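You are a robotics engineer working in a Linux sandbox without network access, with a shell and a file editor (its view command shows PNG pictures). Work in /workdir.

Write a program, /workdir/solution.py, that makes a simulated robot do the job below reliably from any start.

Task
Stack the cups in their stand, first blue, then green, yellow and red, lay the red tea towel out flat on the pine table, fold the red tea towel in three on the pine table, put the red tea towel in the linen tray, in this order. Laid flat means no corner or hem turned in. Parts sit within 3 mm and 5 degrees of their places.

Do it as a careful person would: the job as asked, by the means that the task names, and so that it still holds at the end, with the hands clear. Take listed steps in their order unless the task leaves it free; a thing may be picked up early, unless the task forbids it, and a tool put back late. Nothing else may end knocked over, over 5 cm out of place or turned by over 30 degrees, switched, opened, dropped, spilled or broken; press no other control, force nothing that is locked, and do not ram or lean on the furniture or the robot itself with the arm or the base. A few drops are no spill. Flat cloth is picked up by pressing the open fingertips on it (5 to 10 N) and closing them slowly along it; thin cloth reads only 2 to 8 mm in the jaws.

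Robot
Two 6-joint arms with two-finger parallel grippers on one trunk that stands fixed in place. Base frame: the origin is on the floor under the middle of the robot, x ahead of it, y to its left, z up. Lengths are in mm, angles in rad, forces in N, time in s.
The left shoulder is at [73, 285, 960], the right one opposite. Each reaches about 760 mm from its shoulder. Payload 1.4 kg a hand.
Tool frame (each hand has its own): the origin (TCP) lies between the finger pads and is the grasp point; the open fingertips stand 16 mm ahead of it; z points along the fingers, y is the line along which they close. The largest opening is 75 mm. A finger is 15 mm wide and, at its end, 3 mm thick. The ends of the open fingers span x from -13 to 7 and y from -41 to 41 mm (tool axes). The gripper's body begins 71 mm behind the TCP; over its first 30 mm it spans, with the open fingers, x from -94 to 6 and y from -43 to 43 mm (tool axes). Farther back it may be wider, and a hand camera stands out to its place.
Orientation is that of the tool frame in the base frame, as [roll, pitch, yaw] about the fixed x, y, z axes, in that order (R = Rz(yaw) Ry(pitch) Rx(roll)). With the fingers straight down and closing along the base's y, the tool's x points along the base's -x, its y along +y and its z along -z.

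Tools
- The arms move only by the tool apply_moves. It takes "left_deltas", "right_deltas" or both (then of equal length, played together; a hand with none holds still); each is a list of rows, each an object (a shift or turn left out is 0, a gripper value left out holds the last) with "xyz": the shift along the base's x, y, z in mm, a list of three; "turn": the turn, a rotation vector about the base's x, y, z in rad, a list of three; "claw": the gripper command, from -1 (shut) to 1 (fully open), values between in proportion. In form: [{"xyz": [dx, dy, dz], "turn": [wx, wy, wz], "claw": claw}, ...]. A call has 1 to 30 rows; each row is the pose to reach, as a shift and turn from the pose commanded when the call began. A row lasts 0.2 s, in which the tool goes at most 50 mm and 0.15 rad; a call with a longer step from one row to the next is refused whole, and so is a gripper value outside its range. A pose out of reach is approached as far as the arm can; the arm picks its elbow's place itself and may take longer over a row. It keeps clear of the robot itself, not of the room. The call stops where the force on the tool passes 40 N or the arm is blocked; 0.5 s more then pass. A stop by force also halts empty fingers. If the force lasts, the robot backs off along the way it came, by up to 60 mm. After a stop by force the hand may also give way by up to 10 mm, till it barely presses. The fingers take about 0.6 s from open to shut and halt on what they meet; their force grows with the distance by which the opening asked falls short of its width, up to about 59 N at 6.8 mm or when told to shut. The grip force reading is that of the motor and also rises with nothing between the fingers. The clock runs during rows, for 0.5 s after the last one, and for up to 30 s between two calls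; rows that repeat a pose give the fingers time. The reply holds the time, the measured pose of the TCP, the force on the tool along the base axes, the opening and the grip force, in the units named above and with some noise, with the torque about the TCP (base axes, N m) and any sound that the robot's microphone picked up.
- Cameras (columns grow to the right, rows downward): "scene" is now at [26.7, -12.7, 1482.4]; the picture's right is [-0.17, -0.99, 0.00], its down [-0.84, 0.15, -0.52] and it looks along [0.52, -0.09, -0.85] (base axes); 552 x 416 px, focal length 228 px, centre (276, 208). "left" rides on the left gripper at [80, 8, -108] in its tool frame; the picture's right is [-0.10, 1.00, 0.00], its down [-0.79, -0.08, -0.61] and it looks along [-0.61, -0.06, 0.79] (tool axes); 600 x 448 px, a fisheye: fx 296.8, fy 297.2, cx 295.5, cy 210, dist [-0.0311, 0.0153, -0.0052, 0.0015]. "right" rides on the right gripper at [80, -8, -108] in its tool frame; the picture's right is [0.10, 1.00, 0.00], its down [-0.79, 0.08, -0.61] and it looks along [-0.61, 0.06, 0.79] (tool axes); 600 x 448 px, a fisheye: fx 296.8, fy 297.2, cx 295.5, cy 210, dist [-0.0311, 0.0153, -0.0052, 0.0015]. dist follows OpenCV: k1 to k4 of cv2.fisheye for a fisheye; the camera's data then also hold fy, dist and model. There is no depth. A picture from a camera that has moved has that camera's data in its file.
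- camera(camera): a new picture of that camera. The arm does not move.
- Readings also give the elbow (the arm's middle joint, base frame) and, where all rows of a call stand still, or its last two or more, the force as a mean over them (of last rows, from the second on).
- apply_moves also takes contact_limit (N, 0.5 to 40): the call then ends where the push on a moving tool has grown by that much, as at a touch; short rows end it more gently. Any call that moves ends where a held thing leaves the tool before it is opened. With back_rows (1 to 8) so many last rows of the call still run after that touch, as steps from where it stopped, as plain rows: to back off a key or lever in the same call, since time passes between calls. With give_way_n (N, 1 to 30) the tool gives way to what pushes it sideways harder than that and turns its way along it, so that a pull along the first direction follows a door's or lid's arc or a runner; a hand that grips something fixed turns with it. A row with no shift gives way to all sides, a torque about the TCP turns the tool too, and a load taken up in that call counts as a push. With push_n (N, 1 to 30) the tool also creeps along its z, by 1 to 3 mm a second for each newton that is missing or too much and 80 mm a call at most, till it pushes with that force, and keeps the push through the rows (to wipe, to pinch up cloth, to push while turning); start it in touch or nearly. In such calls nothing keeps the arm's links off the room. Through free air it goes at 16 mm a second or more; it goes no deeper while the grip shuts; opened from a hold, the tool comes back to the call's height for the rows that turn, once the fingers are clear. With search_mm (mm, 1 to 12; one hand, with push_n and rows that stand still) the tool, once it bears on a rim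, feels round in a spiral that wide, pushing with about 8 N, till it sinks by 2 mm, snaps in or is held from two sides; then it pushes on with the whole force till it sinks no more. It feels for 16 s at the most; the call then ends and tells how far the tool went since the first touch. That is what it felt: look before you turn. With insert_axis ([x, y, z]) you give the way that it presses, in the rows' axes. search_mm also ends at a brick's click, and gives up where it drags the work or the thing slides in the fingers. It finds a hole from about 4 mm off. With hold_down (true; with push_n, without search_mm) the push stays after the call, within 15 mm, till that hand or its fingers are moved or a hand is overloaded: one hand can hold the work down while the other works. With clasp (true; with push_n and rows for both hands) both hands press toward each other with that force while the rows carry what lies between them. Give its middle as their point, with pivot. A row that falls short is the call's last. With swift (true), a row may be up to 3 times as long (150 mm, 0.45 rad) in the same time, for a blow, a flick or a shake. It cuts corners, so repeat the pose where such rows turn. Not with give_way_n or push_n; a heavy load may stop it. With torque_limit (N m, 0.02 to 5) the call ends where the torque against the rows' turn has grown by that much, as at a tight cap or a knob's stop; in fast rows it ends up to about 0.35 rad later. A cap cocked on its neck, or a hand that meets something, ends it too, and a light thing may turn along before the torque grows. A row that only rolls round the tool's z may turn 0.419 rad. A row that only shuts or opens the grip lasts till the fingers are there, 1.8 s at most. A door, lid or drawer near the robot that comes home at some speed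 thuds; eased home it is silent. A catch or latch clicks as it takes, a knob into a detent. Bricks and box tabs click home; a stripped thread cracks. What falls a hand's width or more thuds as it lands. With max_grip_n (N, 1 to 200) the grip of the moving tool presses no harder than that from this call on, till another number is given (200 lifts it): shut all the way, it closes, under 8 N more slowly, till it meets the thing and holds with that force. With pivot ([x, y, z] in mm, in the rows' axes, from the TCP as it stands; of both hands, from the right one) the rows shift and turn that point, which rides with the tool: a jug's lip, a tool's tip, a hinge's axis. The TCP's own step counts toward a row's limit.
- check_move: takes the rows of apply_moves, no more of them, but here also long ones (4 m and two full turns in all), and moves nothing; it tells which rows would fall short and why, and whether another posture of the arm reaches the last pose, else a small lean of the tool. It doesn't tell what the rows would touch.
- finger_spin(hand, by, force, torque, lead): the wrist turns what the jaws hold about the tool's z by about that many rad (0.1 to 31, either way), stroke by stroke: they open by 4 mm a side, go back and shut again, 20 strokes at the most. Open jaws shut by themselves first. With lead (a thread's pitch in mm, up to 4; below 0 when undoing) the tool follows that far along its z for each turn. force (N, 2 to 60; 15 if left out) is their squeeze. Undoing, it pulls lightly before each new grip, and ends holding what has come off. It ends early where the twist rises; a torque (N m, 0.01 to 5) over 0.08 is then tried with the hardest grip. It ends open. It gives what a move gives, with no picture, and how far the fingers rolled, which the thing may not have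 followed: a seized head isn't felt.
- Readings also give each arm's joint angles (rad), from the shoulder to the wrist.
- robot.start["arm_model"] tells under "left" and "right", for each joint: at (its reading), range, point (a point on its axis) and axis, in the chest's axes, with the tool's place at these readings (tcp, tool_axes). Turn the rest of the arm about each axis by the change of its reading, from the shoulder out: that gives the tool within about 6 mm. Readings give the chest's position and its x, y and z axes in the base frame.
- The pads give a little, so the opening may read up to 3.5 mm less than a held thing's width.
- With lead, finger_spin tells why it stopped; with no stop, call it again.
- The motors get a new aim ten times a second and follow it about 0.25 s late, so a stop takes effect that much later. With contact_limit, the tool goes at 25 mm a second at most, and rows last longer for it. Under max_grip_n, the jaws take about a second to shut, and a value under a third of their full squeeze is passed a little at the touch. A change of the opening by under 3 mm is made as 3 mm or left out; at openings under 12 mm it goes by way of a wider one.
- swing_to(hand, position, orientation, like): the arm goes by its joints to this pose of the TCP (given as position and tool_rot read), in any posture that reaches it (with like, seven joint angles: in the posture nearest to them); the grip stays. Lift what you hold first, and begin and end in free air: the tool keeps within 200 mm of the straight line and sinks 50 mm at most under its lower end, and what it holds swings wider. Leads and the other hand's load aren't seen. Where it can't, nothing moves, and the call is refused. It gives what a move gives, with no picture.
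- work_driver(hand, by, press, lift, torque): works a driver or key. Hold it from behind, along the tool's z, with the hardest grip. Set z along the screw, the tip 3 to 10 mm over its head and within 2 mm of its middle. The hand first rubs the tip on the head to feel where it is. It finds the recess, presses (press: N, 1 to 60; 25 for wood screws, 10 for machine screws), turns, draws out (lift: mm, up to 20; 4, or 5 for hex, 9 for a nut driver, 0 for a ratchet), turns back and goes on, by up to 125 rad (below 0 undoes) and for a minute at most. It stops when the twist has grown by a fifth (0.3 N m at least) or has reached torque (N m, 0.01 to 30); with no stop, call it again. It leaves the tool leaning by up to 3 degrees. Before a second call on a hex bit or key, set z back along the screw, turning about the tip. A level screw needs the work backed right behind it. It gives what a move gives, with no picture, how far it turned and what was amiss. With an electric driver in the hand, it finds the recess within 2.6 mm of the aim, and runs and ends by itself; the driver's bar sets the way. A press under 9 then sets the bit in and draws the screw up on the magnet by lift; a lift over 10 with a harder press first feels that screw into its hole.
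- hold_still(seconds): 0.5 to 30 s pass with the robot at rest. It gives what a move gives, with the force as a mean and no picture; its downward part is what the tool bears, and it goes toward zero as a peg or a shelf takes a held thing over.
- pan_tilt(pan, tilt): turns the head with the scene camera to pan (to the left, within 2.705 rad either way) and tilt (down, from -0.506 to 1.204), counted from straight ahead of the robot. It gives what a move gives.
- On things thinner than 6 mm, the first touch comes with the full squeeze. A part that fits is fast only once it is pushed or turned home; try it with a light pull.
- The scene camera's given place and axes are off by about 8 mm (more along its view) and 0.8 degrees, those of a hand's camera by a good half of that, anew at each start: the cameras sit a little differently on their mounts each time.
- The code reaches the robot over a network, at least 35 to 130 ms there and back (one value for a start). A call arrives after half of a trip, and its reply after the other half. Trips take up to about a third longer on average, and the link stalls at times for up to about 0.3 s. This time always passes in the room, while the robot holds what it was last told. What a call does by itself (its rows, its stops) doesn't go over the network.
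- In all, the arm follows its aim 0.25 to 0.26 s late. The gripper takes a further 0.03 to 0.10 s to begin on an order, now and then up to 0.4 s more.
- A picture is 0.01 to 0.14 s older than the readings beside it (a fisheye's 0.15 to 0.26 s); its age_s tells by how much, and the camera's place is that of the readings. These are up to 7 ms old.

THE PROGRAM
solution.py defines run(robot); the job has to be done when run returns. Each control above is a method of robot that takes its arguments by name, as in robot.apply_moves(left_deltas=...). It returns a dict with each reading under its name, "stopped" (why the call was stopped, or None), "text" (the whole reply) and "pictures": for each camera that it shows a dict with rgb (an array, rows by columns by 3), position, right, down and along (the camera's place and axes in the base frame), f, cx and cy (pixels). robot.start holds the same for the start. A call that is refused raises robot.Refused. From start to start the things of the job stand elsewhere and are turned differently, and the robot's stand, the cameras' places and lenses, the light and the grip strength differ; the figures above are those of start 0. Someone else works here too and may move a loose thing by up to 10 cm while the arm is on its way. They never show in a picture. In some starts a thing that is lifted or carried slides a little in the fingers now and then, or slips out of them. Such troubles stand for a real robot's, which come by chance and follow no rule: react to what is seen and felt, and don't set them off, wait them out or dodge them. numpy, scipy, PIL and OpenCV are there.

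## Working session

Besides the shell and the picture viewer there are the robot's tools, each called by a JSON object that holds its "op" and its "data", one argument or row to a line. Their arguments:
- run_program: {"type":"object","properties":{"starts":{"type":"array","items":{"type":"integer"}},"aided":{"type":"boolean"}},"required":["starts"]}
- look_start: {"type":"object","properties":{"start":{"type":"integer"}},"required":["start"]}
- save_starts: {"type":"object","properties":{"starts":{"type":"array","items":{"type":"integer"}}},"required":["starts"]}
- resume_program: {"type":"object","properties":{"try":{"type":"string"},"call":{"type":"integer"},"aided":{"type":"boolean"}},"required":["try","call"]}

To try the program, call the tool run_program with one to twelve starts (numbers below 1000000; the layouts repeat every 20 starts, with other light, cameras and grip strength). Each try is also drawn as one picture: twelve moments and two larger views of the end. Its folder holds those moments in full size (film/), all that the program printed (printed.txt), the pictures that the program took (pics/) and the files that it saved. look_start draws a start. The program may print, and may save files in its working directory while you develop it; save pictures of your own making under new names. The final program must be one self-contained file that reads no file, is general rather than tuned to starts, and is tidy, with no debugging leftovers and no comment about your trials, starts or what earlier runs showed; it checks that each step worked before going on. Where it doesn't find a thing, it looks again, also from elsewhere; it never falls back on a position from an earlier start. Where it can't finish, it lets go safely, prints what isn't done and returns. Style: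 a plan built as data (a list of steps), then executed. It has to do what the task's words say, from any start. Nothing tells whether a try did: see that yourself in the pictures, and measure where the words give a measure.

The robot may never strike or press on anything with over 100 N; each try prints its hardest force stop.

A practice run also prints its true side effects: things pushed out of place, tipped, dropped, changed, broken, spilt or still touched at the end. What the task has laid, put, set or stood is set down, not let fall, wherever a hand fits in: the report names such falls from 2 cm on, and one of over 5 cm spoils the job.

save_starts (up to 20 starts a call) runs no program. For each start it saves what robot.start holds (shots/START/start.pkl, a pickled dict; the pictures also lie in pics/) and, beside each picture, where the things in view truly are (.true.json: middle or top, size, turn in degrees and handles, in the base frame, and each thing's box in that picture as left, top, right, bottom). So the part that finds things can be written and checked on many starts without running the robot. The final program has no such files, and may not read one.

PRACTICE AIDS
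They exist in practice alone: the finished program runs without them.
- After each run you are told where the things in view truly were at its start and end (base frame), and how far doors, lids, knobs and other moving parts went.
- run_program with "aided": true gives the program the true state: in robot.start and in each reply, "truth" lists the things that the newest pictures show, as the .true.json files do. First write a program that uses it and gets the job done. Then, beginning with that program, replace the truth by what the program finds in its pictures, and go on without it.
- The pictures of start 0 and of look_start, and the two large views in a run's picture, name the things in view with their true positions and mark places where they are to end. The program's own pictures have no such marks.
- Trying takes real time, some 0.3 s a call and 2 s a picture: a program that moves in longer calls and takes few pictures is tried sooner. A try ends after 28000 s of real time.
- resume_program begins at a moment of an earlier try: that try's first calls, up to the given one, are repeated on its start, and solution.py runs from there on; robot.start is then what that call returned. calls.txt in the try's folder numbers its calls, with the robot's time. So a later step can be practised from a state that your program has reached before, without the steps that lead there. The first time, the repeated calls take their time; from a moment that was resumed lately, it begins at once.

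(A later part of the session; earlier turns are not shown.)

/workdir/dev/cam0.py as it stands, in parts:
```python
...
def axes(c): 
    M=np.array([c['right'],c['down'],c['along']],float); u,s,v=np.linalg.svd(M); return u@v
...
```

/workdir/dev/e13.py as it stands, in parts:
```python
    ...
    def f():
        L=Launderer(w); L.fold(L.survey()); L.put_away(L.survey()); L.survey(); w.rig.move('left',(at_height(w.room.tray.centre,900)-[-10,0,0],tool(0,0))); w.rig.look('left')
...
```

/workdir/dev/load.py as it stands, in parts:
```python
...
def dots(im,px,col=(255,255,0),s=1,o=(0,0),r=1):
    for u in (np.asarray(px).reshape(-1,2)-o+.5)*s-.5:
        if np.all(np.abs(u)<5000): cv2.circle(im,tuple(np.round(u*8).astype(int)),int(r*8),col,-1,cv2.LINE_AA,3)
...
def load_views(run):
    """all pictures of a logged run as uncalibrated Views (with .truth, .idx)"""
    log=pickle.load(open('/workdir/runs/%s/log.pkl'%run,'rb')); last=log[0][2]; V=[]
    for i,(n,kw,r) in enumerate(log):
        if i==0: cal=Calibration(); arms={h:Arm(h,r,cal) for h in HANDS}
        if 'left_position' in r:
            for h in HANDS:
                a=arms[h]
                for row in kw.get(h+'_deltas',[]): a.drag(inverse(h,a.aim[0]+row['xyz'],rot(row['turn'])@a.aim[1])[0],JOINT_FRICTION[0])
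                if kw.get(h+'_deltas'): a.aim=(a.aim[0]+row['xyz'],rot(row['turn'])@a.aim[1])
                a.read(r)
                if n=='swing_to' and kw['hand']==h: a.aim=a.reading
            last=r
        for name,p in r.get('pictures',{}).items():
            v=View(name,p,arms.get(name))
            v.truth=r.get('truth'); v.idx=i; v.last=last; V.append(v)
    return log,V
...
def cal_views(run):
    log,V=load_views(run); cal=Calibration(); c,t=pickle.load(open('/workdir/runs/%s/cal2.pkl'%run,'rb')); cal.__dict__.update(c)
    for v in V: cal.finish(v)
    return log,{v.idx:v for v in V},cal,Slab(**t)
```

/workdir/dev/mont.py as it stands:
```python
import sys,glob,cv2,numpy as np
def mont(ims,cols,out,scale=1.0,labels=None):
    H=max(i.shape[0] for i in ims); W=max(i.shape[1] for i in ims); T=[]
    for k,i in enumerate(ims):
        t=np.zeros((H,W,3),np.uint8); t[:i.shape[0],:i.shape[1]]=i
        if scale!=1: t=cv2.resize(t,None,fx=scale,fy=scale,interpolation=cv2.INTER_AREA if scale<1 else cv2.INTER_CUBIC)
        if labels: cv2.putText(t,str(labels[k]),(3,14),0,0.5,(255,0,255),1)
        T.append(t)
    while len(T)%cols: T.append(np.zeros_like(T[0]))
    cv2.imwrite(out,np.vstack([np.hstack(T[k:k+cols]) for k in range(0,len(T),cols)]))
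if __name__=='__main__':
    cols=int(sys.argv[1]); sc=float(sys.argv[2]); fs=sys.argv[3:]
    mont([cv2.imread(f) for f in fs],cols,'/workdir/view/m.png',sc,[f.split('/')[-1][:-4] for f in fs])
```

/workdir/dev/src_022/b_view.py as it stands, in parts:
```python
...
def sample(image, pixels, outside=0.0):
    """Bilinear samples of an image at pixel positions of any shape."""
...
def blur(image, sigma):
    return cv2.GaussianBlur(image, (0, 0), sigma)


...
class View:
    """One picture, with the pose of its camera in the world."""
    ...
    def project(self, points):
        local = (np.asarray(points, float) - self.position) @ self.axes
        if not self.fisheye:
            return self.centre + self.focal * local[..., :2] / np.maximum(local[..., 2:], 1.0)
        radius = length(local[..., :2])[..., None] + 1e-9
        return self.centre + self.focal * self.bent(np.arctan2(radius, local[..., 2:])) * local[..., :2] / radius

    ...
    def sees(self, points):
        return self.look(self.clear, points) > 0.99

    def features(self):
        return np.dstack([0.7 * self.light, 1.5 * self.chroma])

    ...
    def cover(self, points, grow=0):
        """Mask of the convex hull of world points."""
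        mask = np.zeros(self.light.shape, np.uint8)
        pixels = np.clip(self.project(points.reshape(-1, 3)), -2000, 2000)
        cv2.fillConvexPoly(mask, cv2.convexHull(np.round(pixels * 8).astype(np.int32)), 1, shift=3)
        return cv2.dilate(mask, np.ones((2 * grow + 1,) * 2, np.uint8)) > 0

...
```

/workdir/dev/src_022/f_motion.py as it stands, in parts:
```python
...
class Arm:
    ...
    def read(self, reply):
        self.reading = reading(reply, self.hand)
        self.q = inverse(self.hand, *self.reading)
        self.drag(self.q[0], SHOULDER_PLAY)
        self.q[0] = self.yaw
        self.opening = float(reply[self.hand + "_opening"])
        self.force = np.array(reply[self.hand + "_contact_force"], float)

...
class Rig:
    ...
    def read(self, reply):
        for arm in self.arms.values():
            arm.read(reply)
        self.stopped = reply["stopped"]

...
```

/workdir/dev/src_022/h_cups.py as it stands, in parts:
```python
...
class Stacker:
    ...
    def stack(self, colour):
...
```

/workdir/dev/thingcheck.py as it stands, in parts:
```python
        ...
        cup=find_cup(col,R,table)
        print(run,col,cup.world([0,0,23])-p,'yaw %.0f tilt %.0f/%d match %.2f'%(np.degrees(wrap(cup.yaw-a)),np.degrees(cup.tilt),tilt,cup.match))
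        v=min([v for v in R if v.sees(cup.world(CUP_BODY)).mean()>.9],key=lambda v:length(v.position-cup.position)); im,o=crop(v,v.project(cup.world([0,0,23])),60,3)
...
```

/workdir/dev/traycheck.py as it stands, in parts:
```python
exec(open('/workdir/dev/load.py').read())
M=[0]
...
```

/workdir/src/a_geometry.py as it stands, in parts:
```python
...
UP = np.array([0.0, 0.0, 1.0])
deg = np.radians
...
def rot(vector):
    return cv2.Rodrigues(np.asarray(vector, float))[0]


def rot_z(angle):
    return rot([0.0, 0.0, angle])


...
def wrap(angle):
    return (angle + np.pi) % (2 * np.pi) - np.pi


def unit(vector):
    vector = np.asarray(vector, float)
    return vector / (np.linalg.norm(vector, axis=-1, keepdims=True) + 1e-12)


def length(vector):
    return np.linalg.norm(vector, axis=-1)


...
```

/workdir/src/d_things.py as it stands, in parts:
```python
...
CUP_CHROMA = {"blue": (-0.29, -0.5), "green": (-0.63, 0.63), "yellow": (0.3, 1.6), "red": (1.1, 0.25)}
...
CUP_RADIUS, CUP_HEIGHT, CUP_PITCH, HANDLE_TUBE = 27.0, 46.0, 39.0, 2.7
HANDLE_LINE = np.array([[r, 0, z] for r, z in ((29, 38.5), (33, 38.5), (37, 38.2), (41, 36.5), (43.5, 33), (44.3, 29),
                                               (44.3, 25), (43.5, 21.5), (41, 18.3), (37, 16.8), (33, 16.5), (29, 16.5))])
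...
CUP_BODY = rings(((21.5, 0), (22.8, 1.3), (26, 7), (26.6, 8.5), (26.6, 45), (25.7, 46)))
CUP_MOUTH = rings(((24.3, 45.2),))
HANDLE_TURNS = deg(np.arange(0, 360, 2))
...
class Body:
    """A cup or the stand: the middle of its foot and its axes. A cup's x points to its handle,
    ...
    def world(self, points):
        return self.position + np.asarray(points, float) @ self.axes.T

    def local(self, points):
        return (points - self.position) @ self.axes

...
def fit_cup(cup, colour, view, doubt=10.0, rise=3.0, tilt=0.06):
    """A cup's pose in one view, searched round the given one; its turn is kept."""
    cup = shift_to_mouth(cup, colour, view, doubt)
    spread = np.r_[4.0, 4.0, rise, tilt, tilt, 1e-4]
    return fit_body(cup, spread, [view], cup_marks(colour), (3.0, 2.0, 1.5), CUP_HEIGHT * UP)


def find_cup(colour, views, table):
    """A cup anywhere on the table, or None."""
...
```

View /workdir/view/m.png

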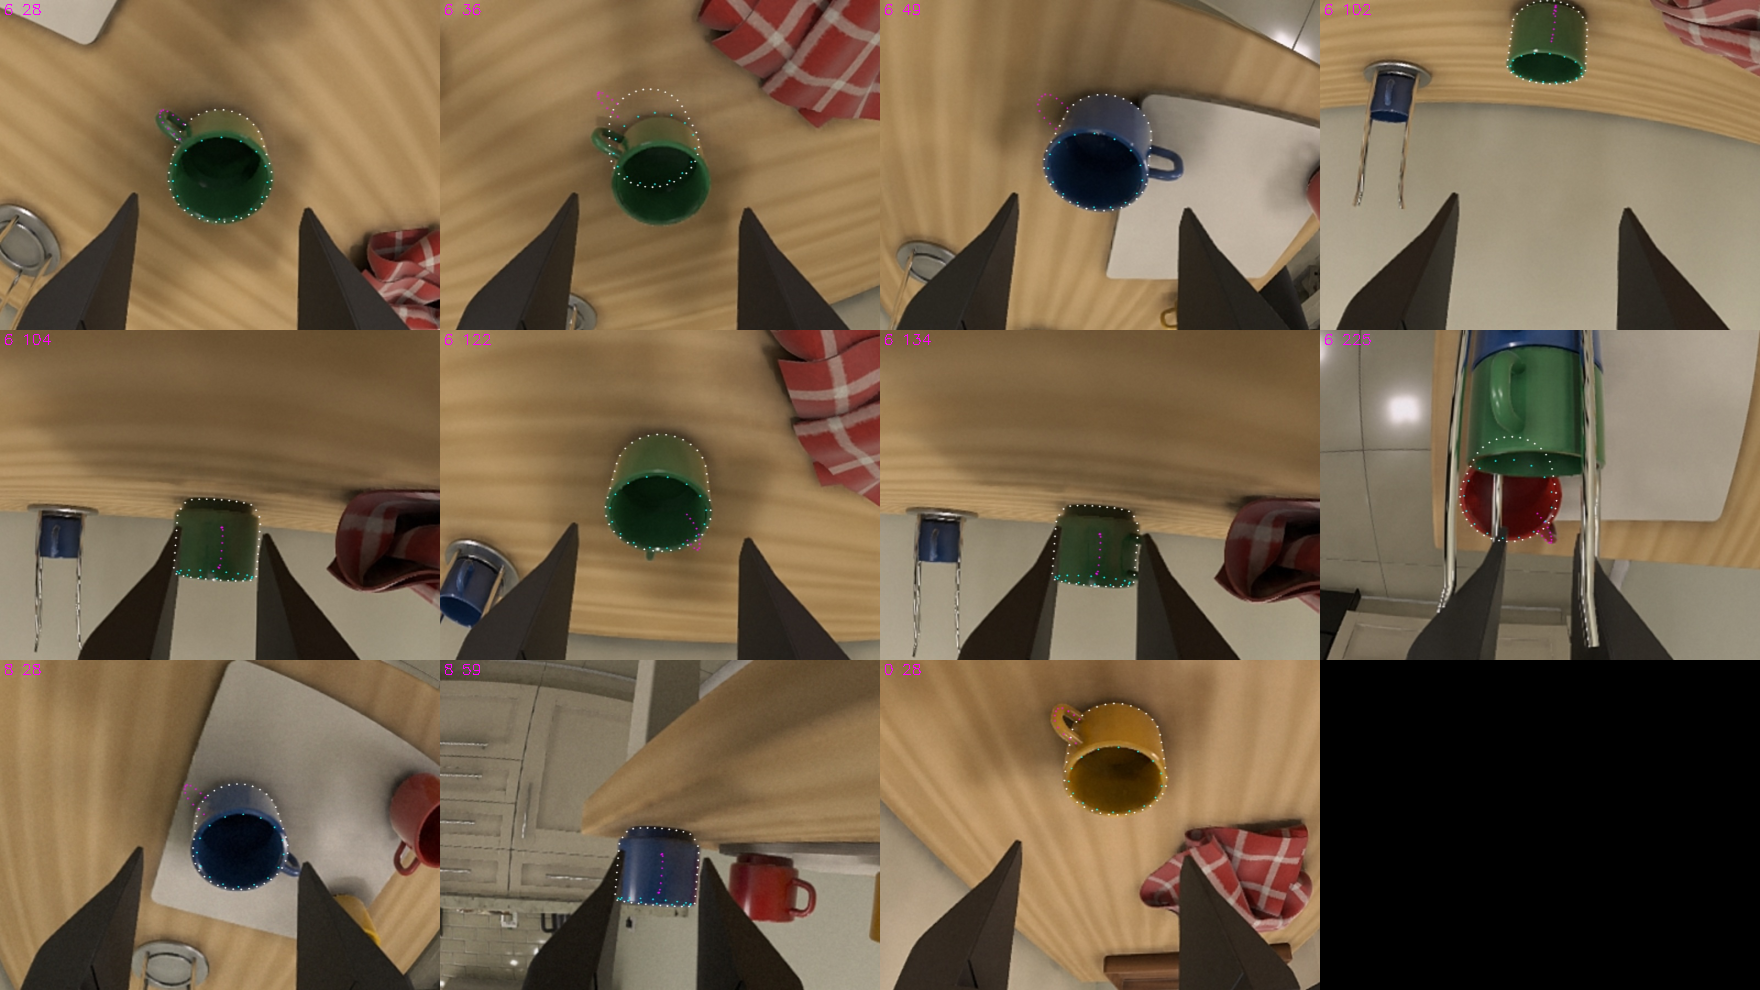

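```bash
cd /workdir; cat > dev/handleset.py <<'E'
# builds a set of (crop views, fits, true yaw) for handle tests
import sys,os
exec(open('/workdir/dev/load.py').read())
out=[]
runs=[r.split('/')[-1] for r in sorted(glob.glob('/workdir/runs/0*')) if os.path.exists(r+'/cal2.pkl') and os.path.exists(r+'/log.pkl')]
runs=[r for r in runs if int(r[:3])<=22 and r[:3] not in('014','016','017','021')]
part=int(sys.argv[1])
for run in runs[part::2]:
    try:
        log=pickle.load(open('/workdir/runs/%s/log.pkl'%run,'rb'))
        if log[0] is None or 'truth' not in log[0][2]: continue
        pickle.dump(log[:28],open('/tmp/l%d.pkl'%part,'wb')); T0=log[0][2]['truth']; del log
        src=open('/workdir/dev/load.py').read()
        log=pickle.load(open('/tmp/l%d.pkl'%part,'rb'))
        _l=pickle.load
        pickle.load=lambda f,_l=_l,log=log:(log if f.name.endswith('log.pkl') else _l(f))
        log,V,cal,table=cal_views(run); pickle.load=_l
    except Exception as e: print(run,'skip',repr(e)); pickle.load=_l; continue
    views=[v for i,v in V.items() if 0<i<=26]
    cups=[t for t in (views[-1].truth or T0) if t['name']=='stacking cup']
    for colour in CUP_CHROMA:
        cup=find_cup(colour,views,table)
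        if cup is None: print(run,colour,'none'); continue
        t=min(cups,key=lambda t:length(np.array(t['middle'][:2])-cup.position[:2]))
        rough=Body(cup.position)
        vs=[v for v in views if v.fisheye and v.sees(rough.world(CUP_BODY)).mean()>0.8]
        fits=[(v.idx,fit_cup(rough,colour,v,14.0).__dict__) for v in vs]
        out.append((run,colour,t,cup.__dict__,fits))
        print(run,colour,'pos %.0f'%length(np.array(t['middle'][:2])-cup.position[:2]),'yaw %.0f'%np.degrees(cup.yaw),{k:v for k,v in t.items() if 'turn' in k or 'yaw' in k},flush=True)
pickle.dump(out,open('/workdir/dev/handles%d.pkl'%part,'wb'))
E
(python3 dev/handleset.py 0 > /tmp/h0.txt 2>&1 &  python3 dev/handleset.py 1 > /tmp/h1.txt 2>&1; wait); head -12 /tmp/h0.txt; wc -l /tmp/h?.txt; grep -c skip /tmp/h?.txt
```

```text
Traceback (most recent call last):
  File "/workdir/dev/handleset.py", line 24, in <module>
    t=min(cups,key=lambda t:length(np.array(t['middle'][:2])-cup.position[:2]))
  File "/workdir/dev/handleset.py", line 24, in <lambda>
    t=min(cups,key=lambda t:length(np.array(t['middle'][:2])-cup.position[:2]))
                                            ~^^^^^^^^^^
KeyError: 'middle'
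  7 /tmp/h0.txt
  7 /tmp/h1.txt
 14 total
/tmp/h0.txt:0
/tmp/h1.txt:0
```

```bash
cd /workdir; python3 - <<'E'
import pickle
log=pickle.load(open('runs/022_start1/log.pkl','rb'))
for t in log[0][2]['truth']: print(t)
E
```

```text
{'name': 'wire cup stand', 'centre': [584.0, -292.0, 815.0], 'size': [80.0, 80.0, 151.0], 'yaw': -85.0, 'tilt': 0, 'foot_top_z': [740.0, 891.0]}
{'name': 'stacking cup', 'centre': [560.0, -541.0, 763.0], 'size': [74.0, 54.0, 46.0], 'yaw': 75.0, 'tilt': 0, 'foot_top_z': [740.0, 786.0]}
{'name': 'stacking cup', 'centre': [360.0, -438.0, 771.0], 'size': [74.0, 54.0, 46.0], 'yaw': -97.0, 'tilt': 0, 'foot_top_z': [748.0, 794.0]}
{'name': 'stacking cup', 'centre': [348.0, -219.0, 763.0], 'size': [74.0, 54.0, 46.0], 'yaw': -78.0, 'tilt': 0, 'foot_top_z': [740.0, 786.0]}
{'name': 'stacking cup', 'centre': [417.0, -575.0, 771.0], 'size': [74.0, 54.0, 46.0], 'yaw': -61.0, 'tilt': 0, 'foot_top_z': [748.0, 794.0]}
{'name': 'red tea towel', 'centre': [453.0, -111.0, 760.0], 'corners': [[535.0, -162.0, 743.0], [510.0, -26.0, 741.0], [402.0, -24.0, 746.0], [374.0, -172.0, 762.0]], 'top_z': 802.0, 'own_corners': [[510.0, -26.0, 741.0], [383.0, -110.0, 742.0], [388.0, -172.0, 771.0], [549.0, -113.0, 743.0]], 'lies_open': 0.19}
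{'name': 'pine table', 'top': [514.0, -120.0, 740.0], 'size': [1010.0, 489.0], 'yaw': -90.0}
{'name': 'linen tray', 'top': [480.0, 245.0, 746.0], 'size': [188.0, 338.0], 'yaw': -90.0}
{'name': 'draining board', 'centre': [399.0, -489.0, 744.0], 'size': [190.0, 180.0, 8.0], 'yaw': -97.0, 'tilt': 0, 'foot_top_z': [740.0, 748.0]}
{'name': 'linen tray', 'centre': [480.0, 245.0, 757.0], 'size': [200.0, 350.0, 35.0], 'yaw': -90.0, 'tilt': 0, 'foot_top_z': [740.0, 775.0]}
```

```bash
cd /workdir; sed -i "s/t\['middle'\]/t['centre']/g" dev/handleset.py; time (python3 dev/handleset.py 0 > /tmp/h0.txt 2>&1 &  python3 dev/handleset.py 1 > /tmp/h1.txt 2>&1; wait); cat /tmp/h?.txt | python3 -c "
import sys,re
n=0
for l in sys.stdin:
    m=re.match(r'(\S+) (\w+) pos (\d+) yaw (-?\d+) .*: (-?[\d.]+)',l)
    if not m: print(l.strip()); continue
    e=(float(m[4])-float(m[5])+180)%360-180; n+=1
    if abs(e)>7 or int(m[3])>16: print(m[1],m[2],m[3],m[4],m[5],round(e))
print(n)"
```

```text
018_start3 blue 17 98 98.0 0
019_start1 red 1 -46 -61.0 15
019_start8 blue 21 -42 162.0 156
019_start8 red 18 76 76.0 0
020_start1 red 2 -38 -61.0 23
020_start8 blue 20 -38 162.0 160
020_start8 red 18 76 76.0 0
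022_start1 red 2 -38 -61.0 23
022_start28 blue 22 -42 162.0 156
022_start28 yellow 18 160 160.0 0
022_start28 red 18 76 76.0 0
022_start56 blue 11 -30 174.0 156
022_start56 yellow 14 162 151.0 11
136
real	0m59.575s
user	1m54.208s
sys	0m2.898s
```

```bash
cd /workdir; cat src/c_calibration.py
```

```text
# ---------------------------------------------------------------- table and calibration

TABLE_Z, TABLE_HALF, TABLE_SLAB = 740.0, np.array([251.0, 513.0]), 16.0
WRIST_PLAY = np.array([0, 0, 0, 0, 0.007, 0])


@dataclass
class Slab:
    """A rectangle lying level: the table, the draining board or the tray."""
    centre: np.ndarray
    yaw: float
    half: np.ndarray
    top: float

    def local(self, points):
        return ((np.asarray(points, float) - at_height(self.centre, 0)) @ rot_z(self.yaw))[..., :2]

    def world(self, points, z=None):
        points = np.asarray(points, float)
        flat = np.concatenate([points, np.zeros(points.shape[:-1] + (1,))], -1)
        return flat @ rot_z(self.yaw).T + at_height(self.centre, self.top if z is None else z)

    def outside(self, points):
        """Signed level distance of points from the rim; negative within it."""
        over = np.abs(self.local(points)) - self.half
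        return length(np.maximum(over, 0)) + np.minimum(over.max(-1), 0)

    def rim(self, step, trim=10.0):
        """Local points along the four sides, and the outward direction at each."""
        points, outward = [], []
        for axis in (0, 1):
            along = np.arange(trim - self.half[1 - axis], self.half[1 - axis] - trim, step)
            for sign in (1, -1):
                normal = np.eye(2)[axis] * sign
                points.append(normal * self.half + along[:, None] * np.eye(2)[1 - axis])
                outward.append(np.tile(normal, (len(along), 1)))
        return np.vstack(points), np.vstack(outward)

    def grid(self, step, inset=0.0):
        spans = [np.arange(inset - h, h - inset + 0.01, step) for h in self.half]
        return self.world(np.stack(np.meshgrid(*spans, indexing="ij"), -1))


def best_rectangle(view, image, centre, span, half, z, yaws, step=4.0):
    """The rectangle of the given size whose rim shows the strongest steps in the image."""
    size = np.round(np.asarray(half) / step).astype(int)
    best = (-np.inf, None)
    for yaw in yaws:
        area = Slab(centre, yaw, np.asarray(span, float), z)
        grid = area.grid(step)
        plan = view.look(image, grid)
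        seen = ndimage.minimum_filter(view.look(view.clear, grid), 3)
        score = 0
        for axis in (0, 1):
            steps = np.minimum(length(np.gradient(plan, axis=axis)), 0.1) * seen
            lines = ndimage.uniform_filter1d(steps, 2 * size[1 - axis], 1 - axis, mode="constant")
            lines = ndimage.maximum_filter1d(lines, 3, axis) + lines
            score = score + np.roll(lines, size[axis], axis) + np.roll(lines, -size[axis], axis)
        inner = np.s_[size[0]:-size[0], size[1]:-size[1]]
        index = np.unravel_index(score[inner].argmax(), score[inner].shape)
        if score[inner][index] > best[0]:
            best = (score[inner][index], Slab(grid[inner][index][:2], yaw, np.asarray(half, float), z))
    return best[1]


def wood_tint(views, table):
    """How far a camera's colours are off, judged by the pine top; none if that is washed out."""
    grid = table.grid(15.0, 40.0).reshape(-1, 3)
    chroma = np.vstack([v.look(v.raw_chroma, grid[v.sees(grid)]) for v in views])
    bright = np.vstack([v.look(v.rgb, grid[v.sees(grid)]) for v in views]).max(1)
    if np.mean(bright >= 250) > 0.5:
        return np.zeros(2, np.float32)
    chroma = chroma[bright < 250]
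    middle = np.median(chroma, 0)
    for radius in (0.25, 0.15):
        middle = np.median(chroma[length(chroma - middle) < max(radius, np.percentile(length(chroma - middle), 30))], 0)
    return (middle - WOOD_CHROMA).astype(np.float32)


def table_edges(view, table, reach):
    """Points of the table's rim in this view: table-local place, height, pixel found, normal."""
    local, outward = table.rim(10.0)
    outward = np.c_[outward, np.zeros(len(local))] @ rot_z(table.yaw).T
    points = table.world(local)
    facing = ((view.position - points) * outward).sum(1) > 0
    points[facing, 2] -= TABLE_SLAB
    pixels, normals = view.normals(points, np.stack([np.cross(UP, outward), outward], 1))
    grid = table.grid(15.0, 40.0).reshape(-1, 3)
    warmth = view.raw_chroma.sum(2)
    wood = np.median(view.look(warmth, grid[view.sees(grid)])) if view.sees(grid).any() else 0.0
    offsets = np.arange(-reach, reach + 0.1, 0.25 if reach < 6 else 1.0)
    probes = pixels[:, None] + offsets[:, None] * normals[:, None]
    width = (1.0 if reach < 6 else 2.5) * normals[:, None]
    warmth = blur(np.minimum(warmth, wood + 0.1), 0.7)
    drop = sample(warmth, probes - width) - sample(warmth, probes + width)
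    drop *= (sample(view.clear, probes - 3 * width) > 0.99) * (sample(view.clear, probes + 3 * width) > 0.99)
    offset, strength = strongest_step(drop, offsets)
    keep = (strength > 0.05) & view.sees(points)
    return local[keep], points[keep, 2], (pixels + offset[:, None] * normals)[keep], normals[keep]


def shared_points(views, table):
    """Rays to the same spots in pairs of views, matched in plan views of the table."""
    grid = Slab(table.centre, 0.0, table.half + 50, TABLE_Z + 10).grid(1.5)
    sift = cv2.SIFT_create(contrastThreshold=0.016, edgeThreshold=5)
    spots = []
    for view in views:
        plan = view.look(view.light, grid)
        plan = np.clip((plan - blur(plan, 12)) * 200 + 128, 0, 255).astype(np.uint8)
        usable = ndimage.minimum_filter(view.look(view.clear, grid), 9) > 0.99
        usable &= length(grid - view.position) < 2.3 * (view.position[2] - TABLE_Z)
        keys = [cv2.KeyPoint(*place, size, 0.0, 0.0, octave) for place, size, octave in
                sorted({(k.pt, k.size, k.octave) for k in sift.detect(plan, usable.astype(np.uint8))})]
        if len(keys) > 10:
            keys, looks = sift.compute(plan, keys)
            spots.append((view, sample(grid.astype(np.float32), np.array([k.pt for k in keys])), looks))
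    pairs = []
    for (a, here, looks_a), (b, there, looks_b) in combinations(spots, 2):
        unlike = np.where(cdist(here, there) < 90, cdist(looks_a, looks_b), 1e4)
        best, two = unlike.argmin(1), np.partition(unlike, 1, 1)
        good = (two[:, 0] < np.minimum(0.75 * two[:, 1], 280)) & (unlike.argmin(0)[best] == np.arange(len(here)))
        if good.sum() >= 4:
            pairs.append((a, unit(here[good] - a.position) @ a.axes, b, unit(there[best[good]] - b.position) @ b.axes))
    return pairs


def ray_gaps(a, rays_a, b, rays_b):
    """By how much pairs of rays miss each other over the table, in pixels."""
    slope_a, slope_b = (rays / rays[:, 2:] for rays in (rays_a @ a.axes.T, rays_b @ b.axes.T))
    gap = (a.position + slope_a * (TABLE_Z - a.position[2])) - (b.position + slope_b * (TABLE_Z - b.position[2]))
    drift = slope_a - slope_b
    height = np.clip(-(gap * drift).sum(1) / (drift * drift).sum(1), -25, 90)
    pixel = np.hypot(*[length(slope) ** 1.5 * (v.position[2] - TABLE_Z) / v.focal[0] for v, slope in ((a, slope_a), (b, slope_b))])
    return (gap + height[:, None] * drift)[:, :2] / pixel[:, None]


class Calibration:
    """Joint offsets and displacement of both arms, errors of the camera mounts, and colour casts."""
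    SCENE_SPREAD = np.r_[4.0, 4.0, 8.0, deg([0.45, 0.45, 0.45])]
    ARM_SPREAD = np.r_[3.0, 3.0, 6.0, deg([0.3, 0.3, 0.3]), deg([0.4, 0.6, 1.0, 3.0, 2.5, 3.0]), 3.0, 3.0, 5.0]
    POSTURE = np.array([0.0, 0.1, 1.75, 1.0, 0.0, 0.0])

    def __init__(self):
        self.mount = {name: np.zeros(6) for name in ("scene",) + HANDS}
        self.joints = {hand: np.zeros(6) for hand in HANDS}
        self.shift = {hand: np.zeros(3) for hand in HANDS}
        self.tint = {name: np.zeros(2, np.float32) for name in self.mount}

    def pose(self, hand, q):
        """World pose of the tool at joint readings; the hand's weight takes up the wrist's play."""
        position, axes = forward(hand, q + self.joints[hand] - WRIST_PLAY * np.tanh(q / 0.08))
        return position + self.shift[hand], axes

    def readings(self, hand, pose):
        q = inverse(hand, pose[0] - self.shift[hand], pose[1]) - self.joints[hand]
        return q + WRIST_PLAY * np.tanh(q / 0.08)

    def place(self, view):
        """Sets the world pose of a view's camera."""
        position, axes = view.given
        position, axes = position + axes @ self.mount[view.name][:3], axes @ rot(self.mount[view.name][3:])
        if view.name in HANDS:
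            view.tool = self.pose(view.name, view.q)
            turn = view.tool[1] @ view.read_tool[1].T
            position, axes = view.tool[0] + turn @ (position - view.read_tool[0]), turn @ axes
        view.position, view.axes = position, axes

    def finish(self, view):
        self.place(view)
        view.chroma, view.scores = view.raw_chroma - self.tint[view.name], {}
        if view.name in HANDS:
            view.mask_gripper(*view.tool)
        return view

    def solve(self, views, table):
        """Adjusts everything, the table's place too, till all views agree on the table's rim.

        Returns the share of rim points that agree within a pixel, for each camera."""
        tips = {}
        for hand in HANDS:
            own = [v for v in views if v.name == hand]
            tips[hand] = own[0], finger_tip_pixels(own)
        spread = np.r_[self.SCENE_SPREAD, self.ARM_SPREAD, self.ARM_SPREAD, 40, 40, 0.1]
        first = np.r_[table.centre, table.yaw]
        pairs = shared_points(views, table)

        def apply(scaled):
            values = scaled * spread
            self.mount["scene"] = values[:6]
            for hand, part in zip(HANDS, values[6:36].reshape(2, 15)):
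                self.mount[hand], self.joints[hand] = part[:6], part[6:12]
                self.shift[hand] = (part[12:] + forward(hand, self.POSTURE)[0]
                                    - forward(hand, self.POSTURE + part[6:12])[0])
            table.centre, table.yaw = first[:2] + values[36:38], first[2] + values[38]
            for view in views:
                self.place(view)

        def misses(edges):
            return [((v.project(table.world(local, 0.0) + z[:, None] * UP) - pixels) * normals).sum(1)
                    for v, (local, z, pixels, normals) in zip(views, edges)]

        def residuals(scaled, edges, scale):
            apply(scaled)
            parts = [scaled]
            for miss in misses(edges):
                parts.append(0.5 * np.sign(miss) * np.sqrt(np.log1p((miss / scale) ** 2)))
            for pair in pairs:
                gaps = ray_gaps(*pair) / (0.5 * scale)
                square = (gaps * gaps).sum(1, keepdims=True) + 1e-9
                parts.append((gaps * np.sqrt(np.log1p(square) / square)).ravel())
            for view, pixels in tips.values():
                if pixels is not None:
                    position, axes = view.tool
                    ends = position + (FINGER_TIP * [[1, 1, 1], [1, -1, 1]]) @ axes.T
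                    parts.append((view.project(ends) - pixels).ravel() / 0.5)
            return np.concatenate(parts)

        scaled = np.zeros(len(spread))
        for scale in (20.0, 8.0, 3.0):
            scaled = least_squares(residuals, scaled, args=([], scale), max_nfev=6).x
        apply(scaled)
        for reach in (14, 8, 4, 3):
            edges = [table_edges(v, table, reach if v.fisheye else min(reach, 8)) for v in views]
            scaled = least_squares(residuals, scaled, args=(edges, max(reach / 5, 0.8)), max_nfev=6).x
            apply(scaled)
        agree = {}
        for name in self.mount:
            own = [v for v in views if v.name == name]
            self.tint[name] = wood_tint(own, table)
            miss = np.concatenate([m for v, m in zip(views, misses(edges)) if v.name == name])
            agree[name] = np.sum(np.abs(miss) < 1.0) / max(len(miss), 60)
        for view in views:
            self.finish(view)
        return agree
```

```bash
cd /workdir; cat > dev/handleset2.py <<'E'
exec(open('/workdir/dev/load.py').read())
import copy
S=pickle.load(open('dev/handles0.pkl','rb'))+pickle.load(open('dev/handles1.pkl','rb'))
out=[];seen={}
for run in sorted({s[0] for s in S},reverse=True):
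    st=int(run.split('start')[1]); seen[st]=seen.get(st,0)+1
    if seen[st]>1: continue
    log=pickle.load(open('/workdir/runs/%s/log.pkl'%run,'rb'))[:28]; _l=pickle.load
    pickle.load=lambda f,_l=_l,log=log:(log if f.name.endswith('log.pkl') else _l(f))
    log,V,cal,table=cal_views(run); pickle.load=_l
    for r,colour,t,cup,fits in S:
        if r!=run: continue
        L=[]
        for idx,fit in fits:
            v=V[idx]; c=np.round(v.project(Body(**fit).world(23*UP))).astype(int); w=int(min(62*297/length(v.position-fit['position']),110))+8
            x0,y0=max(c[0]-w,0),max(c[1]-w,0); sl=np.s_[y0:c[1]+w,x0:c[0]+w]
            d={k:v.__dict__[k] for k in('name','fisheye','focal','position','axes','idx')}; d['picture']={'dist':v.picture['dist']}; d['centre']=v.centre-[x0,y0]
            for k in('rgb','light','chroma','clear'): d[k]=v.__dict__[k][sl].copy()
            L.append((d,fit))
        out.append((run,colour,t['yaw'],L))
pickle.dump(out,open('dev/handleviews.pkl','wb')); print(len(out))
E
python3 dev/handleset2.py; ls -la dev/handleviews.pkl
cat > dev/handletest.py <<'E'
exec(open('/workdir/dev/load.py').read())
S=pickle.load(open('dev/handleviews.pkl','rb'))
def mk(d):
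    v=View.__new__(View); v.__dict__.update(d); v.scores={}; return v
S=[(r,c,y,[(mk(d),Body(**f)) for d,f in L if f['match']>0.4]) for r,c,y,L in S]
def evaluate(fn,show=True):
    res={'all':[],'search':[],'single':[]}; bad=[]
    for r,c,y,L in S:
        sc=[fn(Body(f.position,rot(np.cross(UP,f.axes[:,2]))),c,v) for v,f in L]
        def e(s):
            s=ndimage.gaussian_filter1d(s,1.5,mode='wrap'); b=s.argmax(); d=np.abs(np.degrees(wrap(HANDLE_TURNS-HANDLE_TURNS[b])))
            return np.degrees(wrap(HANDLE_TURNS[b]-deg(y))),s[b],s[b]-s[d>30].max()
        res['all'].append(e(sum(sc))); sub=[s for s,(v,f) in zip(sc,L) if v.name=='right' and v.idx>10]
        if sub: res['search'].append(e(sum(sub)))
        if abs(res['all'][-1][0])>12 or sub and abs(res['search'][-1][0])>12: bad.append((r,c,y,np.round(res['all'][-1],2).tolist(),np.round(res['search'][-1],2).tolist()))
        res['single']+=[e(s) for s in sc]
    for k,a in res.items():
        a=np.array(a); ok=np.abs(a[:,0])<=12
        print(k,len(a),'bad',(~ok).sum(),'median err %.1f'%np.median(np.abs(a[ok,0])),'ok margin pct',np.percentile(a[ok,2],[2,10,50]),'bad margin',np.percentile(a[~ok,2],[50,90,100]) if (~ok).any() else '')
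    if show:
        for b in bad: print('  ',b)
if __name__=='__main__': evaluate(handle_scores)
E
python3 dev/handletest.py
```

```text
68
-rw-r--r-- 1 agent agent 75081354 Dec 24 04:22 dev/handleviews.pkl
all 68 bad 4 median err 1.0 ok margin pct [0.02 0.09 0.26] bad margin [0.02 0.02 0.02]
search 68 bad 6 median err 1.0 ok margin pct [0.01 0.04 0.16] bad margin [0.01 0.03 0.04]
single 417 bad 132 median err 1.0 ok margin pct [0.   0.   0.05] bad margin [0.   0.02 0.04]
   ('022_start56', 'blue', 174.0, [156.0, -0.0, 0.01], [132.0, 0.0, 0.0])
   ('022_start29', 'red', 155.0, [1.0, 0.1, 0.08], [-23.0, 0.05, 0.04])
   ('022_start28', 'blue', 162.0, [156.0, -0.0, 0.02], [156.0, -0.0, 0.01])
   ('022_start1', 'red', -61.0, [23.0, -0.0, 0.01], [23.0, -0.0, 0.01])
   ('020_start9', 'red', 155.0, [-1.0, 0.14, 0.13], [-25.0, 0.05, 0.03])
   ('020_start8', 'blue', 162.0, [160.0, -0.0, 0.02], [158.0, -0.0, 0.0])
```

```bash
cd /workdir; cat > dev/ht2.py <<'E'
__name__='x'
exec(open('/workdir/dev/handletest.py').read())
ims=[];lab=[]
for r,c,y,L in S:
    if (r,c) in (('022_start56','blue'),('022_start29','red'),('022_start28','blue'),('022_start1','red')):
        for v,f in (L+L)[:7]:
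            im=cv2.resize(v.rgb[...,::-1],None,fx=3,fy=3,interpolation=cv2.INTER_CUBIC)
            b=Body(f.position,rot(np.cross(UP,f.axes[:,2]))@rot_z(deg(y)))
            dots(im,v.project(b.world(HANDLE_LINE[::2])),(255,0,255),3,r=1)
            ims.append(cv2.resize(im,(260,260))); lab.append('%s %d m%.2f'%(r[9:],v.idx,f.match))
mont(ims,7,'view/m.png',1,lab)
E
python3 dev/ht2.py
```

```text
(no output)
```

View /workdir/view/m.png

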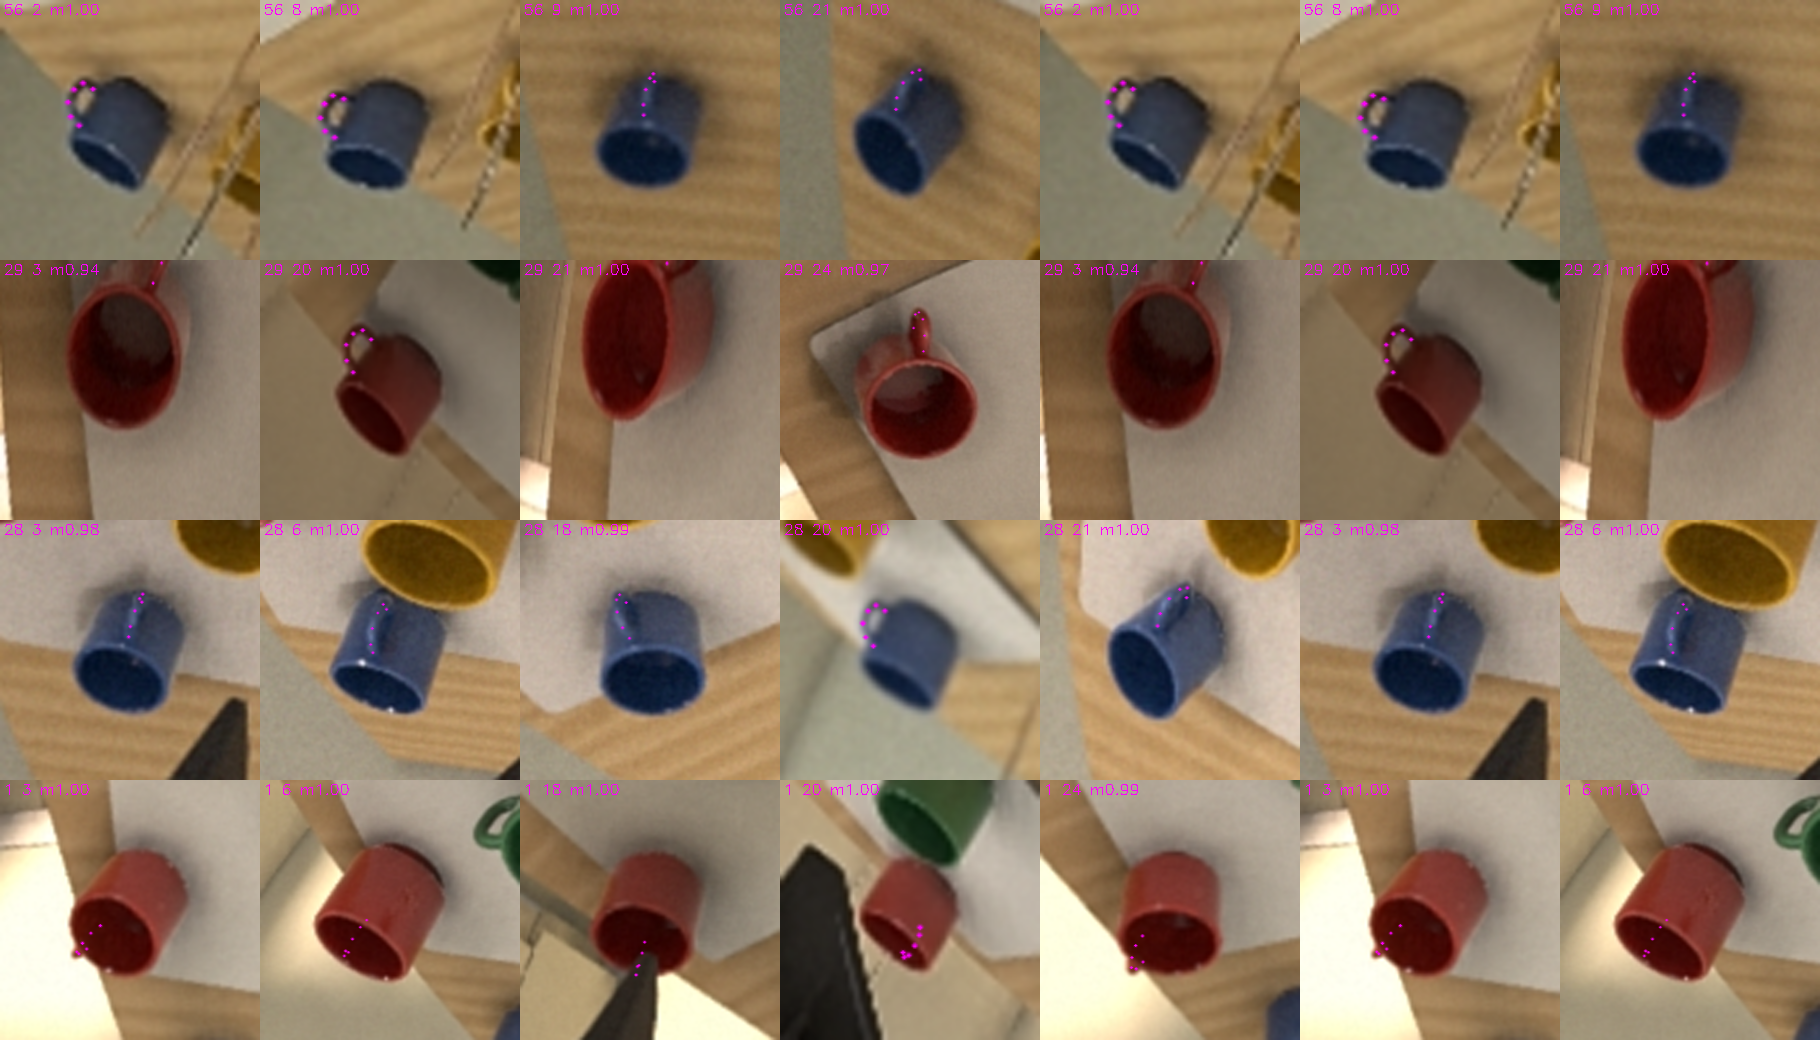

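```bash
cd /workdir; cat > dev/ht3.py <<'E'
__name__='x'
exec(open('/workdir/dev/handletest.py').read())
def make(bias=0.22,front=0.5,fb=0.25,fs=0.1,cap=0.7,grow=1.0,asym=0.3):
  def handle_scores(cup, colour, view):
    size = view.focal[0] / length(cup.position - view.position)
    line = np.array([HANDLE_LINE[1:-1] @ rot_z(turn).T for turn in HANDLE_TURNS])
    points = cup.world(line).reshape(-1, 3)
    tangents = unit(np.gradient(line, axis=1) @ cup.axes.T).reshape(-1, 3)
    pixels, normals = view.normals(points, np.stack([tangents, tangents], 1))
    aside = (HANDLE_TUBE * size * 1.3 + 1.5) * normals
    image = blur(view.features(), 0.3 + 0.5 * size)
    body, mouth = view.cover(cup.world(CUP_BODY)), view.cover(cup.world(CUP_MOUTH), 2)
    wall = np.median(image[body & ~mouth] if (body & ~mouth).sum() > 20 else image[body], 0)
    middle, left, right = (sample(image, pixels + side * aside) for side in (0, 1, -1))
    ridge, way = middle - (left + right) / 2, wall - (left + right) / 2
    beside = ((ridge * unit(way)).sum(1) - asym * np.abs(((left - right) * unit(way)).sum(1))) / np.maximum(length(way), 0.25)
    before = (length(ridge) - asym * length(left - right)) / fs
    shown = sample(view.clear * ~view.cover(cup.world(CUP_BODY), int(grow + size)), pixels)
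    facing = (points - cup.position) @ cup.axes[:, :2] @ cup.local(view.position)[:2] > 0
    inner = cv2.erode((body & ~mouth).astype(np.float32), np.ones((3, 3)))
    score = shown * (np.clip(beside, 0, cap) - bias) + front * facing * sample(view.clear * inner, pixels) * (np.clip(before, 0, cap) - fb)
    return score.reshape(line.shape[:2]).mean(1) * min(size, 2.0)
  return handle_scores
import sys
for kw in eval(sys.argv[1]):
    print(kw); evaluate(make(**kw))
E
python3 dev/ht3.py "[{},dict(front=0),dict(bias=0.12),dict(fs=0.06)]"
```

```text
{}
all 68 bad 5 median err 1.0 ok margin pct [0.21 0.29 0.69] bad margin [0.04 0.08 0.09]
search 68 bad 4 median err 1.0 ok margin pct [0.03 0.13 0.32] bad margin [0.03 0.07 0.09]
single 417 bad 134 median err 1.0 ok margin pct [0.   0.02 0.13] bad margin [0.02 0.04 0.08]
   ('022_start56', 'blue', 174.0, [-14.0, 0.06, 0.06], [-14.0, 0.03, 0.03])
   ('022_start54', 'yellow', -63.0, [-149.0, 0.0, 0.0], [-147.0, 0.0, 0.0])
   ('022_start29', 'blue', -149.0, [-3.0, 0.28, 0.3], [-17.0, 0.09, 0.09])
   ('022_start12', 'green', -59.0, [13.0, -0.03, 0.09], [-3.0, -0.03, 0.02])
   ('022_start1', 'red', -61.0, [23.0, -0.01, 0.04], [23.0, -0.0, 0.02])
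   ('018_start14', 'yellow', -63.0, [-163.0, 0.02, 0.01], [-1.0, 0.01, 0.04])
{'front': 0}
all 68 bad 6 median err 1.0 ok margin pct [0.06 0.24 0.63] bad margin [0.01 0.03 0.04]
search 68 bad 6 median err 1.0 ok margin pct [0.02 0.13 0.32] bad margin [0.   0.02 0.02]
single 417 bad 139 median err 1.0 ok margin pct [0.   0.01 0.13] bad margin [0.   0.01 0.03]
   ('022_start56', 'blue', 174.0, [-28.0, -0.0, 0.0], [-44.0, 0.0, 0.0])
   ('022_start56', 'yellow', 151.0, [-173.0, -0.05, 0.03], [-153.0, -0.01, 0.01])
   ('022_start29', 'blue', -149.0, [-3.0, 0.11, 0.14], [157.0, -0.0, 0.01])
   ('022_start28', 'blue', 162.0, [156.0, -0.0, 0.0], [156.0, -0.0, 0.0])
   ('022_start12', 'green', -59.0, [13.0, -0.03, 0.04], [-3.0, -0.03, 0.02])
   ('022_start1', 'red', -61.0, [23.0, -0.01, 0.02], [23.0, -0.0, 0.02])
   ('020_start8', 'blue', 162.0, [160.0, -0.0, 0.0], [158.0, -0.0, 0.0])
{'bias': 0.12}
all 68 bad 2 median err 1.0 ok margin pct [0.04 0.33 0.75] bad margin [0.01 0.02 0.02]
search 68 bad 2 median err 1.0 ok margin pct [0.03 0.15 0.39] bad margin [0.02 0.03 0.03]
single 417 bad 117 median err 1.0 ok margin pct [0.01 0.03 0.15] bad margin [0.02 0.05 0.08]
   ('022_start56', 'blue', 174.0, [-2.0, 0.1, 0.08], [-14.0, 0.03, 0.03])
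   ('022_start1', 'red', -61.0, [23.0, -0.0, 0.02], [23.0, -0.0, 0.01])
   ('018_start14', 'yellow', -63.0, [-163.0, 0.04, 0.01], [-3.0, 0.04, 0.05])
{'fs': 0.06}
all 68 bad 5 median err 1.0 ok margin pct [0.21 0.32 0.68] bad margin [0.08 0.08 0.08]
search 68 bad 5 median err 1.0 ok margin pct [0.02 0.11 0.32] bad margin [0.05 0.15 0.19]
single 417 bad 148 median err 1.0 ok margin pct [0.   0.02 0.13] bad margin [0.02 0.05 0.09]
   ('022_start56', 'blue', 174.0, [-14.0, 0.08, 0.08], [-14.0, 0.05, 0.05])
   ('022_start54', 'yellow', -63.0, [-149.0, 0.07, 0.08], [-151.0, 0.05, 0.05])
   ('022_start29', 'blue', -149.0, [-3.0, 0.3, 0.32], [-17.0, 0.12, 0.09])
   ('022_start12', 'green', -59.0, [-169.0, -0.03, 0.0], [-3.0, -0.03, 0.02])
   ('022_start1', 'red', -61.0, [23.0, -0.01, 0.03], [23.0, -0.0, 0.02])
   ('020_start9', 'blue', -149.0, [-3.0, 0.4, 0.36], [-19.0, 0.2, 0.19])
   ('018_start14', 'yellow', -63.0, [-161.0, 0.09, 0.08], [-1.0, 0.01, 0.02])
```

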